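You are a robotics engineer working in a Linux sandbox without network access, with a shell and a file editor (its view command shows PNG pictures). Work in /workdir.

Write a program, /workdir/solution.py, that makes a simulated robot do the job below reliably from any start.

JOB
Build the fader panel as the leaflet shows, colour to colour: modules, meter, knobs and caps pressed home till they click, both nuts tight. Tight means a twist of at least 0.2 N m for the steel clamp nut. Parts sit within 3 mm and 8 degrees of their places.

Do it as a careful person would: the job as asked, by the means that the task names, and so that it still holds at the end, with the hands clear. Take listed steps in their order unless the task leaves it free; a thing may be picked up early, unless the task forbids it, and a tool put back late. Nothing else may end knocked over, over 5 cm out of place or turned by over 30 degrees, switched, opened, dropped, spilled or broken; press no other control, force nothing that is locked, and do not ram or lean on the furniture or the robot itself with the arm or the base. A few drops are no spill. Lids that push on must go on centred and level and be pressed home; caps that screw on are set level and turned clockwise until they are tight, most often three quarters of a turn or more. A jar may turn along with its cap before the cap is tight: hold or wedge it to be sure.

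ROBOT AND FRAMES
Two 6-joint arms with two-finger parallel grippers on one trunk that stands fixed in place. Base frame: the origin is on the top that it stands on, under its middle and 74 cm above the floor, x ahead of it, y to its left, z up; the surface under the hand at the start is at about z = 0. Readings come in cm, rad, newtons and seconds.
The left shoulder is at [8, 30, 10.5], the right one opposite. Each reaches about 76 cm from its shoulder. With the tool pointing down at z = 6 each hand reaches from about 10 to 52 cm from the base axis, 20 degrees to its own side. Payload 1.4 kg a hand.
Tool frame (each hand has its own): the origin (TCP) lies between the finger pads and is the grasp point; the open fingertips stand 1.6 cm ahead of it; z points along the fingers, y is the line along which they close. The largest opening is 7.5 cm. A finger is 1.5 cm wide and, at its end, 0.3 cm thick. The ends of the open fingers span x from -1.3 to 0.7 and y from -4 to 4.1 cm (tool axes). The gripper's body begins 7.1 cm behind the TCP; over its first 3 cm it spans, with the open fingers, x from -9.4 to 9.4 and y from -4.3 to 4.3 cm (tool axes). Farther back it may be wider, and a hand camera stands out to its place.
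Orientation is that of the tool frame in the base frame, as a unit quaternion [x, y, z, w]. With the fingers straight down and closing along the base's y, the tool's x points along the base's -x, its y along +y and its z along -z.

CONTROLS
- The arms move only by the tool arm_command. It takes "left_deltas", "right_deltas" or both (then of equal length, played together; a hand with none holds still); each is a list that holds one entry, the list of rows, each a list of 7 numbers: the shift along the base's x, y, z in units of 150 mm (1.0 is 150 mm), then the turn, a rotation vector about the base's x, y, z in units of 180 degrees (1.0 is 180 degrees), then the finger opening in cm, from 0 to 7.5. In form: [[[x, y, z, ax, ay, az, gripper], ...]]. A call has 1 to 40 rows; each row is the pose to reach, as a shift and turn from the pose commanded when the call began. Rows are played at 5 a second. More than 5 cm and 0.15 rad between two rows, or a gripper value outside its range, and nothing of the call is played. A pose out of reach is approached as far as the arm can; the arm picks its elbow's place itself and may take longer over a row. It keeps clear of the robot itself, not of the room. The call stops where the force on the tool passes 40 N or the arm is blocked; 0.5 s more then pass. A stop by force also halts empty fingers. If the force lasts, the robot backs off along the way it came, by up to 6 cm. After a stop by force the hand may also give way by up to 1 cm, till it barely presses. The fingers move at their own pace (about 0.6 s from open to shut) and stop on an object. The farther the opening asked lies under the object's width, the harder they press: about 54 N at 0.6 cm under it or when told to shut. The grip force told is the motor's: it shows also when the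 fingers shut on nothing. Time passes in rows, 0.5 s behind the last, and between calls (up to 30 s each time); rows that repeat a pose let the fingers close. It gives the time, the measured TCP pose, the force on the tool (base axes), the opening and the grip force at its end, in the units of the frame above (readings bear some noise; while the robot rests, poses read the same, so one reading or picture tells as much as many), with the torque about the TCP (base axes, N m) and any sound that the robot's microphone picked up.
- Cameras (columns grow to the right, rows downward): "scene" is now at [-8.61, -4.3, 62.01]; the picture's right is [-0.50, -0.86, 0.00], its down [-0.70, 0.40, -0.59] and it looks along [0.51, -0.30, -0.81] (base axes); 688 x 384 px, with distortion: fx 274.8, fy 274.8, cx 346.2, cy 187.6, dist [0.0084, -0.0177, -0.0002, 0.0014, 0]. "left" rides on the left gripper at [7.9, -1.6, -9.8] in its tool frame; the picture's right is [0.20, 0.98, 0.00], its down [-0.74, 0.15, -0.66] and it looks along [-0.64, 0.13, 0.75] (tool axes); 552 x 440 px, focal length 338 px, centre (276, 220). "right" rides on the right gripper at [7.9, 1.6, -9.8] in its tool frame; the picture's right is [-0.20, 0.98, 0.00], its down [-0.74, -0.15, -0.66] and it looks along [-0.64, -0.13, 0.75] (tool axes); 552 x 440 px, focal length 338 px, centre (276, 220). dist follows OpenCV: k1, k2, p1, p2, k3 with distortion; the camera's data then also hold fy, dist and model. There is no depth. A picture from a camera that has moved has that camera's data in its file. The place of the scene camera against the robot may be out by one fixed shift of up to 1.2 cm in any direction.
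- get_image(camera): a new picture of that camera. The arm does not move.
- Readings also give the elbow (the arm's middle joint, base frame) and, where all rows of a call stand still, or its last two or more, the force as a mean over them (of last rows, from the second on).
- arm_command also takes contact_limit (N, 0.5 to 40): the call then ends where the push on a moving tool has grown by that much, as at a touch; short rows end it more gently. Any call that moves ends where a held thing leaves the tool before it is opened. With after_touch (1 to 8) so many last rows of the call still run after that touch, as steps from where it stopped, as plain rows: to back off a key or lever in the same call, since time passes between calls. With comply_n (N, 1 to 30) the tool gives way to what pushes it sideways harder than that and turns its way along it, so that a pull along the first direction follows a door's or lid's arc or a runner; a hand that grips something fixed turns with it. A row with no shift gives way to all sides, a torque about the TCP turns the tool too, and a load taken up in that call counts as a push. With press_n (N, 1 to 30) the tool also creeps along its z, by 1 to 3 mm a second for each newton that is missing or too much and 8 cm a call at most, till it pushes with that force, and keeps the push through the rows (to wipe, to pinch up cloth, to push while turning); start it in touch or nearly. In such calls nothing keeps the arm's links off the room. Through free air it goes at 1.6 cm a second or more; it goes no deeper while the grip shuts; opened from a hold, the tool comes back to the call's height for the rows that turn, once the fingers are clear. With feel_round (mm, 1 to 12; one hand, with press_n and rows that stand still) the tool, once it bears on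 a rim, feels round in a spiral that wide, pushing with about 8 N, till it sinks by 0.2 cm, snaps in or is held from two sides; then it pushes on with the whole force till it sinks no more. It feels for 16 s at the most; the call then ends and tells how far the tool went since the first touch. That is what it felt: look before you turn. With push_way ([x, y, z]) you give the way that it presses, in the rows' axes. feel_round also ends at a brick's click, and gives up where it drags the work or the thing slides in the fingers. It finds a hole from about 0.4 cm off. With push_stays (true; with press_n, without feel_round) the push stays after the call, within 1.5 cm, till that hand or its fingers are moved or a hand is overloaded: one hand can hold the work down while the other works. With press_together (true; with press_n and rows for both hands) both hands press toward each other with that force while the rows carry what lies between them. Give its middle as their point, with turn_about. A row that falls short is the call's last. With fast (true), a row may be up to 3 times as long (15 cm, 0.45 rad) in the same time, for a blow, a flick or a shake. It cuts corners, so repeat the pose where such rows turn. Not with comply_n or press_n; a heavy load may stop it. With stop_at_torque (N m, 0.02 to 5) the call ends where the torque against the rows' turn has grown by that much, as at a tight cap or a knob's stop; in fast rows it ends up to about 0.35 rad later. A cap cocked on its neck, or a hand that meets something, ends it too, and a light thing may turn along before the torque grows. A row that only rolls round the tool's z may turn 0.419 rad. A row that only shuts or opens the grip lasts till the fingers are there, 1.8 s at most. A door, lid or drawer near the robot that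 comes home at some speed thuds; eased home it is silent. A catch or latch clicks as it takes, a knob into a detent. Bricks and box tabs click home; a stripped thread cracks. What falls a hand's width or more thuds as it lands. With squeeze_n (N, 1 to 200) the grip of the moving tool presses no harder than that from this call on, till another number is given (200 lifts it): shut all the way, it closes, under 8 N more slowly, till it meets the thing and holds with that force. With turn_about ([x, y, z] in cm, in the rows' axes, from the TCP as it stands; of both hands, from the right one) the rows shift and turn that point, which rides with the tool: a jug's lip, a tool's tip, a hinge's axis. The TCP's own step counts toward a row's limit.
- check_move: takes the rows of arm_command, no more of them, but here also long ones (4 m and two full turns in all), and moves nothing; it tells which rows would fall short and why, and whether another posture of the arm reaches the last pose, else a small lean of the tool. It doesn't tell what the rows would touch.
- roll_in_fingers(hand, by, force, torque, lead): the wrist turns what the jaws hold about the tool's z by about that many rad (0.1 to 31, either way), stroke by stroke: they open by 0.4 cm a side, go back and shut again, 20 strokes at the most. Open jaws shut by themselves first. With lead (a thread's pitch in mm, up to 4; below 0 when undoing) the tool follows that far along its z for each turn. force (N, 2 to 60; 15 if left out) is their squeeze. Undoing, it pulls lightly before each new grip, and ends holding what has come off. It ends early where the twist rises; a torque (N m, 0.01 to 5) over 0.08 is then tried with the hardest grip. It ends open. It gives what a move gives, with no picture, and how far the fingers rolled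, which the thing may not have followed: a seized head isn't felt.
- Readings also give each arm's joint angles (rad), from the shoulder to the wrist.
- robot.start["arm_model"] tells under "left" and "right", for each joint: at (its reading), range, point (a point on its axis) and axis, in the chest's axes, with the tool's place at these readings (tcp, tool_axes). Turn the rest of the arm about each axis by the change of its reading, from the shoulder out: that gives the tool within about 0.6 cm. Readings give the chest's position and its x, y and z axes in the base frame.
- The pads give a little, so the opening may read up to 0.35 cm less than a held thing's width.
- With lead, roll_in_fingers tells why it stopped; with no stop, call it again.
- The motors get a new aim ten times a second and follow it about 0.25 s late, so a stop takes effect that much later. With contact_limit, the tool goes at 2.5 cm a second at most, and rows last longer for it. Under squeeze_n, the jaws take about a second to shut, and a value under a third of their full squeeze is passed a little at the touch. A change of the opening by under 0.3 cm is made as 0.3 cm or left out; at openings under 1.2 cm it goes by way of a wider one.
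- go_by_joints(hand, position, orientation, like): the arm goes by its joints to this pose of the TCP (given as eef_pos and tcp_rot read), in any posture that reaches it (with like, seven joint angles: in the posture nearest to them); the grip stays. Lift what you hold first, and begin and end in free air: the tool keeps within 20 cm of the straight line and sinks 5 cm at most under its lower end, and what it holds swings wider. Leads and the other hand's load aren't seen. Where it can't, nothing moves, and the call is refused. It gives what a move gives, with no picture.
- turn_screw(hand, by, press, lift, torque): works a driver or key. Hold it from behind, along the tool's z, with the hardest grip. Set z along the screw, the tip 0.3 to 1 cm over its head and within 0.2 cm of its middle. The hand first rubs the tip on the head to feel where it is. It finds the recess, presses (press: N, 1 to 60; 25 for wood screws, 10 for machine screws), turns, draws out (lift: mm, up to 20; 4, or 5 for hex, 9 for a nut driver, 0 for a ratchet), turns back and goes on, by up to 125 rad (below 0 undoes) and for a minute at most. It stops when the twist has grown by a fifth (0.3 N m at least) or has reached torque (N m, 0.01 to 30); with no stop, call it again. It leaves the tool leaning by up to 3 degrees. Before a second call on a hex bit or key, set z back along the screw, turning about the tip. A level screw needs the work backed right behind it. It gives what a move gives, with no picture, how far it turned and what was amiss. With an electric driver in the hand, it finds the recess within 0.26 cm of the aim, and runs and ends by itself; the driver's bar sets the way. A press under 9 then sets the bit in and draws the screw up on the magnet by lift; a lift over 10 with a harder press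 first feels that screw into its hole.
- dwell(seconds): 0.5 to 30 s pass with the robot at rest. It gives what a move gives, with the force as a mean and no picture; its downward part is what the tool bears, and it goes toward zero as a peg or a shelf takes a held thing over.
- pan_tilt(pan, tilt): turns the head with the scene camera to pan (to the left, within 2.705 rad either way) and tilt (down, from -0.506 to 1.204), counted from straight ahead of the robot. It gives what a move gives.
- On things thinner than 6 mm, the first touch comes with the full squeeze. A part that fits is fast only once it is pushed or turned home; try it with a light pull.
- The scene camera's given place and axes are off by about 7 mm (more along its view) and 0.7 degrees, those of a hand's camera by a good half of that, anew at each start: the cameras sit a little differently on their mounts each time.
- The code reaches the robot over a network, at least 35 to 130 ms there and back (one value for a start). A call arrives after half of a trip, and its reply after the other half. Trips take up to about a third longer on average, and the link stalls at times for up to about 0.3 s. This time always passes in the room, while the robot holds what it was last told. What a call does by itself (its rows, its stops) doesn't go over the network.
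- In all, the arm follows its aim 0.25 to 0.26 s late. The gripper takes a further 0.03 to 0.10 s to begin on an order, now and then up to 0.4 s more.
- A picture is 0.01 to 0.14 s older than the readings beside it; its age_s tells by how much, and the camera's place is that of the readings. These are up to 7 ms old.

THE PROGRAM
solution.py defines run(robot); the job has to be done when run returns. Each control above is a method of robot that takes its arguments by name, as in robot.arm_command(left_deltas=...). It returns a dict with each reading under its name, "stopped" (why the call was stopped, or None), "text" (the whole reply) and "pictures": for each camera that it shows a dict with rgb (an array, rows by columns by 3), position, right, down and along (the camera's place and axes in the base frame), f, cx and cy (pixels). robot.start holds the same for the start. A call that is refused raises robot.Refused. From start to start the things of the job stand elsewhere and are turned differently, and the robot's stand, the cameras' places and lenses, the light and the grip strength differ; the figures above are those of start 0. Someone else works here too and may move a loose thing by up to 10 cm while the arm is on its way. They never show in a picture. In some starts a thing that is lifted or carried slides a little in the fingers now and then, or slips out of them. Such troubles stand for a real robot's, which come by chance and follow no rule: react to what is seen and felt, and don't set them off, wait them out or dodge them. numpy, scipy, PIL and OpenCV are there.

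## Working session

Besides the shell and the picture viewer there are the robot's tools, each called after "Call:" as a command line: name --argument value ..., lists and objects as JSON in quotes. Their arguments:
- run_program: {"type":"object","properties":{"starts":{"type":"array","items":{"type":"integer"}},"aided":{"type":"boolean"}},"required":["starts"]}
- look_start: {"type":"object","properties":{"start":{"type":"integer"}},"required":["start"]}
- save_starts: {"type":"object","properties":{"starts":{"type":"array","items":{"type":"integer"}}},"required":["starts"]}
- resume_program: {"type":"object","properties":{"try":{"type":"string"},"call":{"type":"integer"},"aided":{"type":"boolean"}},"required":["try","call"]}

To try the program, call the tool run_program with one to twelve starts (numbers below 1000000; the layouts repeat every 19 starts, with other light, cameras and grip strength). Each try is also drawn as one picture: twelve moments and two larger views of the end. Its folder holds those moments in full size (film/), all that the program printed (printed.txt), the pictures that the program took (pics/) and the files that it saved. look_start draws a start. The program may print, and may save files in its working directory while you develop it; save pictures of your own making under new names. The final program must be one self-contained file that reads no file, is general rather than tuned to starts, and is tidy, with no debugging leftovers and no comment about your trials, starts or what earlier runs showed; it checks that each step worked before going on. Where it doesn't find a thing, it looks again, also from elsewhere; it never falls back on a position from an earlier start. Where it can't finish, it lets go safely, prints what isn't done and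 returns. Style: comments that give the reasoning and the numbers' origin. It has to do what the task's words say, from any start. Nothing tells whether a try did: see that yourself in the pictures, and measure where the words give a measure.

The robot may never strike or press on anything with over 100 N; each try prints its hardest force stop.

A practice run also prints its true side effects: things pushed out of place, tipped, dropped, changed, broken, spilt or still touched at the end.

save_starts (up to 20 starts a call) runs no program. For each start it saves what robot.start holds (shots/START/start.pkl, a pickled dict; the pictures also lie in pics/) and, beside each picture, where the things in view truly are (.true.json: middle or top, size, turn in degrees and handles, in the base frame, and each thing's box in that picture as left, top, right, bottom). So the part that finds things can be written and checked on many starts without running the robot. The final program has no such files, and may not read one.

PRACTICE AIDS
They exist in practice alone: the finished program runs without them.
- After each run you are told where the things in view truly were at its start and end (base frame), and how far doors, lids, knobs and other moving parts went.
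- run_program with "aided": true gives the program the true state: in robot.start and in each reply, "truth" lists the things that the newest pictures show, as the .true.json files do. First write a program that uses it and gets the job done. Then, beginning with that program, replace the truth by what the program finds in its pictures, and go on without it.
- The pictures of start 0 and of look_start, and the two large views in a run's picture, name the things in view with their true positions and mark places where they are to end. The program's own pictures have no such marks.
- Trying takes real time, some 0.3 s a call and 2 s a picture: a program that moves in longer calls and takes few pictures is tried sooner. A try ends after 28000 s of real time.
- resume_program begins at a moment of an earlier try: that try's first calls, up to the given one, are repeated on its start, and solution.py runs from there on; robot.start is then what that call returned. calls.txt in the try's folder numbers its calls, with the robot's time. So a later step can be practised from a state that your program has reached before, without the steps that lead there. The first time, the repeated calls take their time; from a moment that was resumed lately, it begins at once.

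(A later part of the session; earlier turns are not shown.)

```bash
cd /workdir; cat src/h_look.py
```

```text
from g_grasp import *
from base import say  # DEV

# ---------------------------------------------------------------------------
# Getting about and looking round.
# ---------------------------------------------------------------------------


class Trouble(Exception):
    """A step went wrong in a way that a new try may mend."""


class Load:
    """A thing in the fingers. hold is its pose in the tool's frame, and origin the move that took it.

    One camera tells its distance only by its size, to a millimetre or two; farther is the
    correction along the line of sight that contacts at known heights have shown.
    """

    def __init__(self, thing, hold, origin, farther):
        self.thing, self.origin, self.width, self.farther = thing, origin, origin.width, farther
        # The pads centre it and turn its nearest axis along the way they close.
        across = hold[1, :3]
        k = np.argmax(np.abs(across))
        R = hold[:3, :3] if thing.kind.turns == 24 and k < 2 else (
            rotation(np.cross(hold[:3, k] * np.sign(across[k]), EY)) @ hold[:3, :3])
        self.point = min((grip[0] for grip in thing.kind.grips), key=lambda p: np.linalg.norm(apply(hold, p)))
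        self.hold = pose(apply(hold, self.point) * (1, 0, 1) - R @ self.point, R)
        self.gripped = self.seen = self.hold
        self.expect(self.hold, (0.25, 0.04, 0.15), (0.7, 2.5, 0.7))
        self.clearest = 0.8  # the best support that its fits have had

    def scatter_of(self, hold, shift, degrees):
        return spread(pose(apply(hold, self.point)), shift, np.array(degrees) * DEG)

    def expect(self, hold, shift, degrees):
        self.usual, self.scatter = hold, self.scatter_of(hold, shift, degrees)

    @property
    def points(self):
        return apply(self.hold, self.thing.kind.points)

    @property
    def firm(self):
        """Whether it still sits between the pads about as it was gripped."""
        slid = (apply(self.hold, self.point) - apply(self.gripped, self.point))[2]
        return slid < 0.45 and angle_between(self.hold[:3, 2], self.gripped[:3, 2]) < 15 * DEG

    def see(self, picture, mount, pressing):
        """Measures the hold. False if the thing isn't seen in the fingers."""
        back, first = inverse(mount), self.seen is self.gripped
        sight = unit(apply(back @ self.seen, self.point))

        def fitted(hold, scatter, tries):
            return best_fit(picture, self.thing.shape, back @ hold, carried(back, scatter), (), tries, self.clearest - 0.1)

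        def moved(fit):
            # Only a shift across the view counts: a thing's apparent size changes with the light.
            return np.linalg.norm(np.cross(apply(fit.T, self.point), sight)) > (0.35 if first else 0.14)

        fit = plain = fitted(self.usual, self.scatter, 2)
        if moved(fit) or fit.support < self.clearest - 0.1:
            # One camera can't tell a slide from a shift across its view, but things slide downwards.
            down = unit(-(picture.camera @ back)[2, :3] * (1, 0, 1))
            scatter = self.scatter_of(self.seen, (0.08 + 0.07 * first, 0.04, 0.08), (1, 3, 1))
            scatter[:3, :3] += 0.25 * np.outer(down, down)
            slid = fitted(shifted(self.seen, 0.3 * down), scatter, 5)
            if moved(slid) and slid.support > fit.support + (-0.05 if moved(fit) else 0.1):
                fit = slid
        # A touch may have swung it about the line between the pads. But while it is
        # pressed into its place, that place hides some of its edges.
        pivot, least = pose(apply(self.seen, self.point)), (10 if self.thing.kind.small else 2) * DEG
        for angle in (0, 20, -20, 40, -40, 60, -60, 80, -80):
            if fit.support < self.clearest - (0.45 if pressing else 0.3):
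                hold = pivot @ turn(angle * DEG * EY) @ inverse(pivot) @ self.seen
                swung = fitted(hold, self.scatter_of(hold, (0.4, 0.05, 0.3), (2, 9, 2)), 2)
                if swung.support > fit.support + 0.13 and angle_between(swung.T[:3, 2], plain.T[:3, 2]) > least:
                    fit = swung
        self.support = fit.support  # DEV
        if fit.support < (0.5 if moved(fit) else 0.4):
            return False
        self.seen, self.clearest = mount @ fit.T, max(self.clearest, fit.support)
        self.hold = mount @ shifted(fit.T, self.farther * sight)
        if fit is not plain:
            self.expect(self.seen, (0.15, 0.04, 0.12), (0.7, 2.5, 0.7))
            say('   refit', round(plain.support, 2))  # DEV
        return True

    def turn_over(self):
        """Notes that a nut is the other way up than was thought."""
        self.gripped = self.seen = self.hold = self.hold @ NUT_OVER
        self.expect(self.hold, (0.15, 0.04, 0.15), (0.7, 2.5, 0.7))

    def touches(self, picture, T, height):
        """Learns from a picture that showed it at T while it bore on something of known height."""
        sight = unit(apply(T, self.point) - picture.camera[:3, 3])
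        self.farther = float(np.clip(self.farther + 0.8 * (height - T[2, 3]) / sight[2], -0.3, 0.3))


class Scout:
    """Both arms, the bench, and all that it takes to know where things are."""

    # Half a module's length round each thing may be in the way after someone has moved it,
    # so long ways keep above the tallest of them.
    CLUTTER = box_solid((-100, -150, 0), (150, 150, MAT + 4.2))

    def __init__(self, robot):
        self.robot = robot
        self.arms = [Arm(robot, hand) for hand in ("left", "right")]
        self.random = np.random.default_rng(0)
        self.bench, self.planner, self.views = None, None, {}
        self.shunned = []  # places of parts for which no way was found

    # -- Moving ---------------------------------------------------------------

    def surroundings(self, arm):
        """The solids in an arm's way, and those that it keeps out of on long ways."""
        other = next(a for a in self.arms if a is not arm)
        studs = box_solid((-10.2, -17.2, 0), (10.2, 11.2, STUD_TOP)).moved(self.bench.console)
        return self.bench.room + self.bench.solids() + arm_solids(other), [self.CLUTTER, studs]

    def obstacles(self, arm):
        return Obstacles(sum(self.surroundings(arm), []))

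    def verify(self, arm):
        """Raises Trouble if the last move was stopped or the load has gone."""
        if arm.load and arm.opening < arm.load.width - 0.6:
            self.lose(arm)
        if arm.reply["stopped"]:
            raise Trouble(f"the {arm.hand} arm was stopped: {arm.reply['stopped']}")

    def lose(self, arm):
        thing, arm.load = arm.load.thing, None
        below = arm.tool[:3, 3] * (1, 1, 0) + MAT * EZ
        if min(solid.clearance(below + EZ) for solid in self.bench.frame.solids) < 2:
            below[2] = PANEL
        self.bench.last_seen[thing.kind, thing.colour] = below
        self.bench.leads.append((below, thing.colour or thing.kind))
        raise Trouble(f"the {thing} has left the fingers")

    def travel(self, arm, q, opening=None):
        """Takes an arm to joint readings by a free way, after the other one has made room."""
        for other in self.arms:
            if other is not arm and not other.parked:
                self.park(other)
        self.drive(arm, q, arm.grip if opening is None else opening)

    def drive(self, arm, q, opening):
        # A way that was barred is tried again higher up.
        for least in (0, 2, 4):
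            legs = plan_way(arm, q, opening, *self.surroundings(arm), least)
            if legs is None:
                raise Trouble(f"no free way for the {arm.hand} arm")
            arm.parked = False
            if opening > arm.opening and legs[0] and guard_room(arm.chain, arm.here, opening) < 2:
                # There is no room to open the fingers before the hand has risen.
                arm.cruise(legs[:1])
                self.verify(arm)
                legs = legs[1:]
            arm.grip = opening
            arm.cruise(legs)
            self.verify(arm)
            if np.abs(arm.q - q).max() < 0.07:
                return
            say('  fell short', arm.q - q)  # DEV
        raise Trouble(f"the {arm.hand} arm doesn't get there")

    def glide(self, arm, *goals, free=True):
        """Moves the tool along straight lines."""
        path, origin = [], arm.tool
        for goal in goals:
            part, origin = arm.line(goal, origin=origin), goal
            if part is None:
                raise Trouble(f"beyond the {arm.hand} arm's reach")
            path += part
        arm.follow(path, free=free)
        self.verify(arm)

    def rise(self, arm, height, way=EZ):
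        arm.follow([raised(arm, arm.here, h, way) for h in np.linspace(0, height, int(height) + 2)[1:]])
        self.verify(arm)

    def park(self, arm):
        """Folds an arm high on its own side, as far out as the wall allows."""
        outward, obstacles = np.sign(arm.chain.foot[1]) * arm.chain.sign[0], self.obstacles(arm)
        for heading in (50, 35, 20, 5):
            q = np.array([outward * heading * DEG, -0.11, 1.87, 1.38, np.pi / 2, 0])
            if obstacles.room(arm, q, OPEN) >= 3:
                break
        self.drive(arm, q, arm.grip)
        arm.parked = True

    # -- Taking pictures ------------------------------------------------------

    def look(self, arm, pressing=False):
        """A picture of the hand's camera, placed by the console where that is in view."""
        model, bench = arm.model, self.bench
        model.drift = np.eye(4)
        picture = arm.picture()
        if arm.load:
            picture.shows_load = arm.load.see(picture, model.mount, pressing)
            picture.blockers += [s.moved(inverse(model.mount) @ arm.load.hold) for s in arm.load.thing.shape.solids]
        T, covariance = model.prior(picture.state, bench.console)
        if pressing:
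            # The joints give behind their encoders.
            covariance = covariance + spread(inverse(model.mount), 0.35, 1.0 * DEG)
        screens = [solid.moved(inverse(picture.camera)) for thing in bench.loose() for solid in thing.solids]
        fit = best_fit(picture, bench.built, T, covariance, screens, tries=6 if len(model.sightings) < 8 else 2)
        sound = not pressing and fit.support > 0.6
        if fit.support < 0.62 and fit.count > 100 and len(model.sightings) >= 8:
            # Now and then the joints come to rest a centimetre off their readings.
            wide = best_fit(picture, bench.built, T, covariance + spread(inverse(model.mount), 0.7, 1.3 * DEG), screens, tries=3)
            if wide.support > fit.support + 0.12:
                fit, sound = wide, False
                say('   wide')  # DEV
        picture.anchored = fit.support > (0.6 if len(model.sightings) < 8 else 0.5) and fit.count > 60
        if picture.anchored:
            miss = gap(picture.camera @ inverse(model.mount), bench.console @ inverse(model.mount @ fit.T))  # DEV
            say('   look', arm.hand, round(fit.support, 2), fit.count, round(fit.strain, 1), miss[:3], miss[3:] / DEG, *(('load', round(arm.load.support, 2), apply(arm.load.hold, arm.load.point), gap(arm.load.usual, arm.load.hold)[3:] / DEG) if arm.load else ()))  # DEV
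            if sound and (fit.strain < 7 or len(model.sightings) < 12):
                model.learn(picture.state, bench.console, fit)
            picture.camera = bench.console @ inverse(fit.T)
            model.drift = picture.camera @ inverse(arm.tool @ model.mount)
        else:  # DEV
            say('   look', arm.hand, 'free', round(fit.support, 2), fit.count, *(('load', round(arm.load.support, 2), apply(arm.load.hold, arm.load.point), gap(arm.load.usual, arm.load.hold)[3:] / DEG) if arm.load else ()))  # DEV
        return picture

    def study(self, arm):
        picture = self.look(arm)
        self.bench.notice(picture)
        return picture

    def locate_console(self):
        """Finds the console with the scene camera, turning the head if it has to."""
        data, (pan, tilt) = self.robot.start["pictures"]["scene"], self.robot.start["head pan, tilt"]
        for turn_by in (0, 0, 0.4, -0.4, 0.8):
            picture = Picture(data)
            console = find_console(picture)
            if console is not None:
                self.bench = Bench(console, find_leaflet(picture, console))
                self.planner = Planner(self.bench, self.arms)
                return
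            self.robot.pan_tilt(pan=pan + turn_by, tilt=tilt)
            data = self.robot.get_image(camera="scene")["pictures"]["scene"]
        raise Trouble("the console isn't in sight")

    def aimed_at(self, arm, point, distances, count):
        """Random readings with which the camera looks at a point from such a distance; the sight lines."""
        yaw, tilt, distance = self.random.uniform((-np.pi, -0.25, distances[0]), (np.pi, 0.5, distances[1]), (count, 3)).T
        R = Rotation.from_euler("ZY", np.c_[yaw, -tilt]).as_matrix() @ DOWN
        sight = R @ arm.model.mount[:3, 2] * distance[:, None]
        q = arm.model.rough_readings(pose(point - sight - R @ arm.model.mount[:3, 3], R))
        good = arm.chain.leeway(q) > 0.07
        return q[good], sight[good]

    def see_fingers(self, arm):
        """The fingers show how the camera sits on the hand."""
        picture = arm.picture()
        picture.blockers = []
        fit = best_fit(picture, finger_shape(arm.hand, arm.opening), *arm.model.prior(None, np.eye(4)))
        say('   fingers', arm.opening, round(fit.support, 2))  # DEV
        if fit.support > 0.5:
            arm.model.learn(None, np.eye(4), fit)

    def calibrate(self, arm):
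        """Looks at the console from the postures that tell most about the arm's errors."""
        console, model, obstacles = self.bench.console, arm.model, self.obstacles(arm)
        self.see_fingers(arm)
        views = []
        for distances in ((19, 30), (25, 45)):
            if len(views) < 30:
                readings, sights = self.aimed_at(arm, apply(console, (0, -2, DECK)), distances, 300)
                views += [(q, np.linalg.norm(sight)) for q, sight in zip(readings[:70], sights)
                          if obstacles.room(arm, q, OPEN) > 1.5]

        def gain(view):
            q, distance = view
            _, J, scatter = model.expect((q, np.sign(q - arm.q)), console)
            learnt = np.linalg.slogdet(np.eye(6) + np.linalg.solve(scatter * (distance / 20) ** 2, J @ model.covariance @ J.T))[1]
            # The first view is a plain one that shows the whole console.
            return learnt - (3 * abs(q[5]) + abs(distance - 27) if not done else 0)

        done = 0
        for _ in range(min(12, len(views))):
            q, _ = views.pop(int(np.argmax([gain(view) for view in views])))
            try:
                self.travel(arm, q, (OPEN, 5, 3, 1.8, OPEN)[done])
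            except Trouble:
                continue
            if self.look(arm).anchored:
                model.drift, done = np.eye(4), done + 1
                if done == 5:
                    say('calibrated', arm.hand, gap(model.design, model.mount)[:3], model.value[:6] / DEG, model.value[6:9])  # DEV
                    return
                if done > 1:
                    self.see_fingers(arm)
        raise Trouble(f"the {arm.hand} camera doesn't find the console")

    def overviews(self, arm):
        """Postures high over the table, each with the cells of the bench's grid that it shows well."""
        if arm not in self.views:
            cells, obstacles, lens = self.bench.cells, self.obstacles(arm), arm.picture()
            screens, views = self.bench.room[2:] + self.bench.frame.solids, []
            # The hand points down, more or less, at any heading and roll.
            for q in self.random.uniform([-1.8, -0.4, 0.8, 0.9, 1.0, -1.95], [1.8, 0.7, 2.1, 1.48, 2.15, 1.95], (1200, 6)):
                T = arm.model.tool(q)
                if len(views) < 350 and 9 < T[2, 3] < 30 and T[2, 2] < -0.6 and obstacles.room(arm, q, OPEN) > 2:
                    lens.camera = T @ arm.model.mount
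                    sight = cells - lens.camera[:3, 3]
                    distance = np.linalg.norm(sight, axis=1)
                    shown = (distance < 43) & (-sight[:, 2] > 0.6 * distance) & lens.inside(lens.pixel(cells), 18)
                    shown[shown] = lens.shows(cells[shown], screens, 0.5)
                    views.append((q, shown))
            self.views[arm] = views
        return self.views[arm]

    def sweep(self, arm, interest, least, until=lambda: False):
        """Takes the overviews that show most of the interesting cells, whose interest then fades."""
        views = self.overviews(arm)
        for _ in range(10):
            worth = [interest @ shown - 2 * np.abs(q - arm.q).max() for q, shown in views]
            q, shown = views[int(np.argmax(worth))]
            if until() or (interest * (interest > 0.2)) @ shown < least:
                return
            del views[int(np.argmax(worth))]
            try:
                self.travel(arm, q, OPEN)
            except Trouble:
                continue
            self.study(arm)
            interest[shown] *= 0.1

    def survey(self):
        self.locate_console()
        bench = self.bench
        for arm in self.arms:
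            self.park(arm)
        # Parts are laid out on the board and round it.
        interest = 1.0 * bench.over((-34, 24, -51, 52), bench.cells)
        for arm in self.arms:
            self.calibrate(arm)
            # Each arm's errors tell a little about where the robot truly stands against the console.
            base = sum(a.model.value[Calibration.FOOT][:2] for a in self.arms) * 0.4
            bench.room = room_solids(bench.console, bench.leaflet, flat_pose(*base, 0))
            share = np.where(bench.cells[:, 1] * arm.chain.foot[1] > 0, 1, 0.15 if arm is self.arms[0] else 1)
            mine = interest * share
            self.sweep(arm, mine, 5)
            interest = mine / share
        say('survey', [(str(t), t.middle.round(1).tolist(), round(t.doubt, 2)) for t in bench.things])  # DEV

    def inspect(self, point, earlier=()):
        return self.study(self.view(point, earlier))

    def view(self, point, earlier=()):
        """Brings a camera near a point, on another side than the earlier pictures were. Returns its arm."""
        options = []
        for arm in self.arms:
            readings, sights = self.aimed_at(arm, point, (16, 34), 600)
            costs = 0.25 * np.linalg.norm(sights, axis=1) + 0.3 * np.abs(readings - arm.q).max(axis=1) + arm.parked
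            costs += 15 * arm.chain.overbend(readings)
            for picture in earlier:
                costs += 6 * np.maximum(unit(sights) @ unit(point - picture.camera[:3, 3]) - 0.6, 0)
            options += [(cost, arm, q, sight) for cost, q, sight in zip(costs, readings, sights)]
        screens = Obstacles(self.bench.room[1:] + [s for s in self.bench.solids() if s.clearance(point) > 0.7])
        obstacles = {arm: self.obstacles(arm) for arm in self.arms}
        for _, arm, q, sight in sorted(options, key=lambda option: option[0])[:200]:
            line = point + 0.5 * EZ - np.linspace(0.05, 0.8, 25)[:, None] * sight
            if screens.clearance(line) > 0.3 and obstacles[arm].room(arm, q, OPEN) > 0.5:
                self.travel(arm, q, OPEN)
                return arm
        raise Trouble("no view of that place")

    def find(self, kind, colour, home):
        """A loose part of this kind. One that couldn't be taken is only chosen again if there is no other."""
        bench = self.bench

        def known():
            return [thing for thing in bench.all_of(kind, colour) if not thing.seated
                    and all(np.linalg.norm(thing.middle - point) > 2 for point in self.shunned)]

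        bench.missed, tried = (kind, colour, home), []
        for round_ in range(3):
            if not known():
                self.follow_signs(kind, colour, known, tried)
            if not known():
                self.comb(None if round_ else bench.last_seen.get((kind, colour)), known)
                self.shunned = self.shunned if known() else []
        self.follow_signs(kind, colour, known, tried)
        bench.missed = None
        if not known():
            raise Trouble(f"the {colour + ' ' if colour else ''}{kind.name} is nowhere to be seen")
        return known()[0]

    def follow_signs(self, kind, colour, until, tried):
        """Looks closely, from up to three sides, at the places where there are signs of a part."""
        bench, last = self.bench, self.bench.last_seen.get((kind, colour))

        def earlier(point):
            return [picture for place, picture in tried if np.linalg.norm(point - place) < 3]

        for _ in range(12):
            # A cap of that colour may have been taken for another kind.
            signs = [(t.middle, t.views) for t in bench.loose() if t.kind in CAPS and t.colour == colour
                     and kind in CAPS and (not t.sure or t.doubt > 0.3 or len(bench.all_of(t.kind, colour)) > 1)]
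            signs = [(point, []) for point, what in bench.leads[::-1] if what in (kind, colour or kind)
                     and all(np.linalg.norm((point - t.middle)[:2]) > 2 for t in bench.loose())] + signs
            signs = [sign for sign in signs if len(earlier(sign[0])) < 3]
            if until() or not signs:
                return
            point, views = min(signs, key=lambda sign: len(earlier(sign[0])) + (
                0 if last is None else min(1.5, np.linalg.norm(sign[0] - last) / 10)))
            say(' inspect', point)  # DEV
            try:
                tried.append((point, self.inspect(point, views + [picture for picture in earlier(point) if picture])))
            except Trouble:
                tried += [(point, None)] * 2

    def comb(self, last, until):
        """Looks all over the bench, or round the place where a part was last seen."""
        cells = self.bench.cells
        # Who moves a thing leaves it within 10 cm.
        interest = np.ones(len(cells)) if last is None else 3.0 * (np.linalg.norm((cells - last)[:, :2], axis=1) < 14)
        say(' sweep', last)  # DEV
        middle = np.average(cells, axis=0, weights=interest + 1e-9)
        for arm in sorted(self.arms, key=lambda a: np.linalg.norm(middle - a.chain.foot)):
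            self.sweep(arm, interest, 4, until)
```

```bash
cd /workdir; cat dev/stress.py; cat dev/drive.py; cat dev/t_multi.py; ls runs/044_start1 | head -40
```

```text
"""Practice only: every part is let fall once on its way, to exercise the recovery."""
from drive import *
import drive
rng=np.random.default_rng(int(os.getcwd().split('start')[1])+1000*int(os.getcwd().split('/')[-1][:3]))
NAMES={'module':'channel module','meter':'needle meter','clamp bar':'module clamp bar','nut':'steel clamp nut','knob':'gain knob','fader cap':'fader cap','keycap':'square keycap'}
STATE=dict(armed=False,lost=False)
CHANCE=dict(module=0.5,meter=0.8,nut=1,knob=1,keycap=1); CHANCE['clamp bar']=0.8; CHANCE['fader cap']=1
def truth_of(kind,colour):
    name=((colour+' ') if colour else '')+NAMES[kind.name]
    return [(np.round(t.get('centre',t.get('top')),1).tolist(),{k:v for k,v in t.items() if k in('turn','yaw','tilt','size')}) for n,t in base.REC.truth.items() if n.startswith(name)]
_cruise=Arm.cruise
def cruise(self,legs):
    if not(self.load and STATE['armed'] and sum(map(len,legs))): return _cruise(self,legs)
    STATE['armed']=False
    follow,rows,width=self.follow,self.rows,self.load.width
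    def cut(path,**o):
        k=int(rng.integers(2,max(3,len(path)-3))); count=[0]
        def opened(aims):
            r=rows(aims)
            for row in r[self.hand+'_deltas'][0]:
                if count[0]>=k: row[6]=min(7.5,width+0.9)
                count[0]+=1
            return r
        self.rows=opened
        follow(path[:k+3],free=False); del self.rows
    self.follow=cut; _cruise(self,legs); del self.follow
    say('DROP',self.load.thing,self.tool[:3,3])
    self.set_grip(0)
    if self.opening>width-0.6: say('  still held')
Arm.cruise=cruise
_find=Scout.find
def find(self,kind,colour,home):
    if STATE['lost']: raise Trouble('given up')
    try: thing=_find(self,kind,colour,home)
    except Trouble:
        STATE['lost']=True; raise
    finally: say('  truth',truth_of(kind,colour))
    return thing
Scout.find=find
Screwing.screw=lambda self,limit=None: None
def work(self):
    if self.bench is None: self.survey()
    for step in STEPS:
        for part in step:
            kind,colour,x,y=part
            if part in self.done or kind in CAPS and (MODULE,colour,0,BAY_Y[colour]) not in self.done or kind is NUT and STEPS[2][0] not in self.done: continue
            if kind is BAR and not self.done.issuperset(STEPS[0]): continue
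            self.robot.snapshot(self,f'{colour} {kind.name}')
            STATE.update(armed=rng.random()<CHANCE[kind.name],lost=False)
            if self.install(kind,colour,self.bench.console@flat_pose(x,y,kind.seat)): self.done.add(part)
            else: say('FAILED',colour,kind.name,truth_of(kind,colour)); self.robot.snapshot(self,'after failure')
Job.work=work
import sys; sys.path[:0]=['/workdir/dev','/workdir/src']
from j_job import *
import base, pickle, traceback, json, copyreg, os
np.set_printoptions(precision=2,suppress=True,linewidth=200,legacy='1.25')
def extra(r): return [l for l in r['text'].split('\n') if not l.startswith(('left_','right_','left joints','right joints','chest','head ','time','stops so far','stopped in'))]
KINDS={k.name:k for k in (MODULE,METER,BAR,NUT,KNOB,FADER,KEY)}
class P(pickle.Pickler):
    def persistent_id(s,o):
        if isinstance(o,Kind): return ('kind',o.name)
        if isinstance(o,Rec): return ('robot',)
        if isinstance(o,Picture): return ('pic',o.camera)
        if isinstance(o,(Shape,Fit)): return ('none',)
class U(pickle.Unpickler):
    def find_class(s,m,n): return super().find_class('j_job' if m=='i_job' else m,n)
    def persistent_load(s,p): return KINDS[p[1]] if p[0]=='kind' else s.robot if p[0]=='robot' else None
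def load_snap(path,R=None):
    u=U(open(path,'rb')); u.robot=R; job=u.load(); B=job.bench; B.frame=CONSOLE.moved(B.console)
    for t in B.things: t.shape=t.kind.shapes[t.colour]; t.views=[]
    for t in B.things:
        if t.seated and t.kind is not NUT: t.pose[2,3]=t.kind.seat
    B.rebuild()
    if not hasattr(B,'leaflet'): B.leaflet=(-30,20)
    if not hasattr(B,'leaflet'): B.leaflet=(-30,20)
    N=Bench(B.console,B.leaflet); B.blocks=N.blocks
    if len(N.cells)!=len(B.cells): B.cells=N.cells; job.views={}
    B.room=room_solids(B.console,B.leaflet,flat_pose(*(sum(a.model.value[Calibration.FOOT][:2] for a in job.arms)*0.4),0))
    B.missed=getattr(B,'missed',None); job.shunned=getattr(job,'shunned',[])
    if not hasattr(job.planner,'failed'): job.planner.failed=[]
    for s in getattr(job,'nuts',[]): s.turns=getattr(s,'turns',0)
    for a in job.arms:
        if a.load: a.load.thing.shape=a.load.thing.kind.shapes[a.load.thing.colour]
    if not hasattr(job,'done'):
        job.farther={}; job.nuts=[]; job.tight=False; job.done=set()
        for a in job.arms: a.clicks=0; del a.model.sightings[12:]
        for st in STEPS:
            for p in st:
                if any(t.seated and t.kind is p[0] and t.colour==p[1] for t in B.things): job.done.add(p)
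    return job
class Rec:
    def __init__(s,robot,n=0): s.r=robot; s.start=robot.start; s.Refused=robot.Refused; s.n=n; s.truth={}; s.t=0; base.REC=s
    def snapshot(s,job,name):
        keep=[a.reply for a in job.arms]
        for a in job.arms: a.reply={k:v for k,v in a.reply.items() if k!='pictures'}
        with open(f'snap_{s.n}.pkl','wb') as f: P(f).dump(job)
        say('=====',name,'cpu',round(time.process_time()))
        if name==open('/workdir/dev/stop.txt').read().strip(): raise Trouble('dev stop')
    def __getattr__(s,name):
        f=getattr(s.r,name)
        def g(**kw):
            s.n+=1; r=f(**kw); s.t=r.get('time_s',s.t)
            for t in r.get('truth') or []: s.truth[t['name']]=t
            if name not in('get_image','check_move') and (extra(r) or r['stopped']): say('   !',name,r['stopped'],extra(r))
            return r
        return g
_look=Scout.look
def look(self,arm,*a,**k):
    p=_look(self,arm,*a,**k)
    with open('looks.pkl','ab') as f: pickle.dump(dict(n=self.robot.n,hand=arm.hand,camera=p.camera,mount=arm.model.mount,opening=arm.opening,anchored=p.anchored,console=self.bench.console,q=arm.q,force=arm.force,
        load=arm.load and (arm.load.thing.kind.name,arm.load.thing.colour,arm.load.hold,arm.load.usual),things=[(t.kind.name,t.colour,t.pose,t.seated,t.doubt) for t in self.bench.things]),f)
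    return p
Scout.look=look
_cmd=Arm.command
def command(self,aims,free=True,**o):
    rec=dict(n=self.robot.n,hand=self.hand,aim0=self.aim.copy(),q0=self.q.copy(),side0=self.side.copy(),aims=np.array(aims),free=free,known=self.aim_known,leads=self.leads.copy(),t0=self.robot.t,o=o)
    r=_cmd(self,aims,free,**o); rec.update(q1=self.q.copy(),t1=self.robot.t,force=self.force,tau=self.chain.weight_torque(self.q),stopped=r['stopped'])
    with open('moves.pkl','ab') as f: pickle.dump(rec,f)
    return r
Arm.command=command
def run(robot):
    R=Rec(robot)
    if robot.start['time_s']<1: job=Job(R)
    else:
        run,n,*rest=open('/workdir/dev/resume.txt').read().split(); R.n=int(n); job=load_snap(f'/workdir/runs/{run}/snap_{n}.pkl',R)
        if rest:
            import importlib; Job.work=importlib.import_module(rest[0]).experiment
    try:
        try: job.work()
        except Trouble as t: say('STOPPED',t,traceback.format_exc()); print('STOPPED',t)
        job.withdraw()
        say('UNDONE',job.undone(),'cpu',round(time.process_time())); print('UNDONE',job.undone())
    except Exception: say(traceback.format_exc()); print(traceback.format_exc()[-600:])
"""t_multi.py RUN:x,y,z:a:b[:half] ... : one row of the nearest views per case (true place is shifted into the program's frame)"""
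from nutdata import *
import json,glob
TRUE={}
def shift_of(run,l):
    k=int(run.split('start')[1])%19
    t=json.load(open(glob.glob(f'/workdir/shots/{k}/pics/*scene.true.json')[0])); t=t if isinstance(t,list) else t['things']
    c=[x for x in t if 'bar' in x['name']][0]['centre']
    return l['console']@pose((16.5-c[0],-c[1],0))
if __name__=='__main__':
    rows=[]
    for arg in sys.argv[1:]:
        run,xyz,a,b,*h=arg.split(':'); half=float(h[0]) if h else 4; L=LK(run); got=[]
        for n in sorted(L):
            if int(a)<=n<=int(b) and not L[n]['load']:
                mid=apply(shift_of(run,L[n]),np.array(eval(xyz),float)); d=np.linalg.norm(mid-L[n]['camera'][:3,3])
                if d<40:
                    p=picture(run,n,L[n])
                    if p.shows(mid[None])[0]: got.append((d,n,p,mid))
        tiles=[]
        for d,n,p,mid in sorted(sorted(got,key=lambda g:g[0])[:6],key=lambda g:g[1]):
            s=110/(half*p.focal[0]/d); c=p.pixel(mid)
            im=cv2.warpAffine(p.rgb.astype(np.uint8),np.array([[-s,0,110+s*c[0]],[0,-s,110+s*c[1]]]),(220,220),flags=cv2.INTER_CUBIC)
            cv2.putText(im,f'{run[9:]} {n} d{d:.0f}',(2,12),0,0.45,(255,255,0)); tiles.append(im)
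        rows.append(np.hstack(tiles+[np.zeros((220,220,3),np.uint8)]*(6-len(tiles)))); print(run,len(got),got and got[0][3].round(2))
    cv2.imwrite('/workdir/view/a.png',np.vstack(rows)[...,::-1])
calls.txt
dev.txt
film
film.png
looks.pkl
moves.pkl
pics
printed.txt
snap_1224.pkl
snap_131.pkl
snap_1441.pkl
snap_1555.pkl
snap_1603.pkl
snap_1647.pkl
snap_1690.pkl
snap_175.pkl
snap_238.pkl
snap_285.pkl
snap_343.pkl
snap_394.pkl
snap_450.pkl
snap_520.pkl
snap_633.pkl
snap_807.pkl
snap_905.pkl
snap_98.pkl
solution.py
```

```bash
cd /workdir; show(){ awk -v a=$2 -v b=$3 '{n=$1; gsub(/[^0-9]/,"",n)} 1' runs/$1/dev.txt >/dev/null; }; head -5 runs/044_start1/dev.txt | cut -c1-200; grep -n "FAILED" runs/044_start*/dev.txt | cut -c1-200
```

```text
7 10s    fingers 7.5 0.83
10 15s    look left 0.88 537 1.5 [-0.48  0.83 -0.66] [ 1.62 -1.28 -2.96]
13 19s    look left 0.92 541 3.0 [ 0.12 -0.02  0.19] [-0.19 -0.41 -0.17]
14 19s    fingers 5.0 0.83
17 26s    look left 0.89 538 2.6 [ 0.1   0.12 -0.12] [-0.06  0.16  0.12]
runs/044_start1/dev.txt:268:394 580s FAILED None clamp bar [([38.5, -14.3, 5.4], {'size': [21.6, 2.0, 0.9], 'yaw': 42.0, 'tilt': 17})]
runs/044_start1/dev.txt:447:633 999s FAILED blue knob [([10.4, -24.2, 0.8], {'size': [1.6, 1.6, 1.7], 'yaw': 89.0, 'tilt': 90})]
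runs/044_start1/dev.txt:517:807 1336s FAILED green knob [([51.4, -15.9, 0.9], {'size': [1.6, 1.6, 1.7], 'yaw': 32.0, 'tilt': 180})]
runs/044_start1/dev.txt:581:905 1551s FAILED red fader cap [([14.0, 7.5, 1.2], {'size': [1.4, 2.4, 1.3], 'yaw': 142.0, 'tilt': 90})]
runs/044_start1/dev.txt:912:1441 2866s FAILED blue fader cap [([29.2, -14.6, 5.4], {'size': [1.4, 2.4, 1.3], 'yaw': 85.0, 'tilt': 180})]
runs/044_start10/dev.txt:146:325 644s FAILED yellow module [([29.5, -10.4, 5.6], {'size': [4.1, 17.2, 4.2], 'yaw': 100.0, 'tilt': 160})]
runs/044_start10/dev.txt:292:772 1118s FAILED blue module [([34.2, -43.2, 3.1], {'size': [4.1, 17.2, 4.2], 'yaw': -50.0, 'tilt': 0})]
runs/044_start11/dev.txt:228:450 763s FAILED None meter [([47.9, -5.8, 3.8], {'size': [5.2, 7.2, 3.5], 'yaw': 93.0, 'tilt': 149})]
runs/044_start11/dev.txt:667:1058 2036s FAILED yellow knob [([39.2, 24.1, 1.8], {'size': [1.6, 1.6, 1.7], 'yaw': -160.0, 'tilt': 90})]
runs/044_start3/dev.txt:637:1009 1570s FAILED yellow fader cap [([30.8, -22.1, 6.9], {'size': [1.4, 2.4, 1.3], 'yaw': 76.0, 'tilt': 0})]
runs/044_start3/dev.txt:932:1395 2307s FAILED yellow keycap [([56.7, -71.0, 0.6], {'size': [1.9, 1.9, 1.1], 'yaw': 172.0, 'tilt': 180})]
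runs/044_start3/dev.txt:1093:1607 2624s FAILED green keycap [([7.1, -15.8, 0.6], {'size': [1.9, 1.9, 1.1], 'yaw': 0.0, 'tilt': 0})]
runs/044_start6/dev.txt:711:1177 1877s FAILED blue fader cap [([29.3, -15.8, 5.4], {'size': [1.4, 2.4, 1.3], 'yaw': 0.0, 'tilt': 90})]
runs/044_start6/dev.txt:832:1327 2370s FAILED green fader cap [([26.5, -23.3, 5.1], {'size': [1.4, 2.4, 1.3], 'yaw': 90.0, 'tilt': 180})]
```

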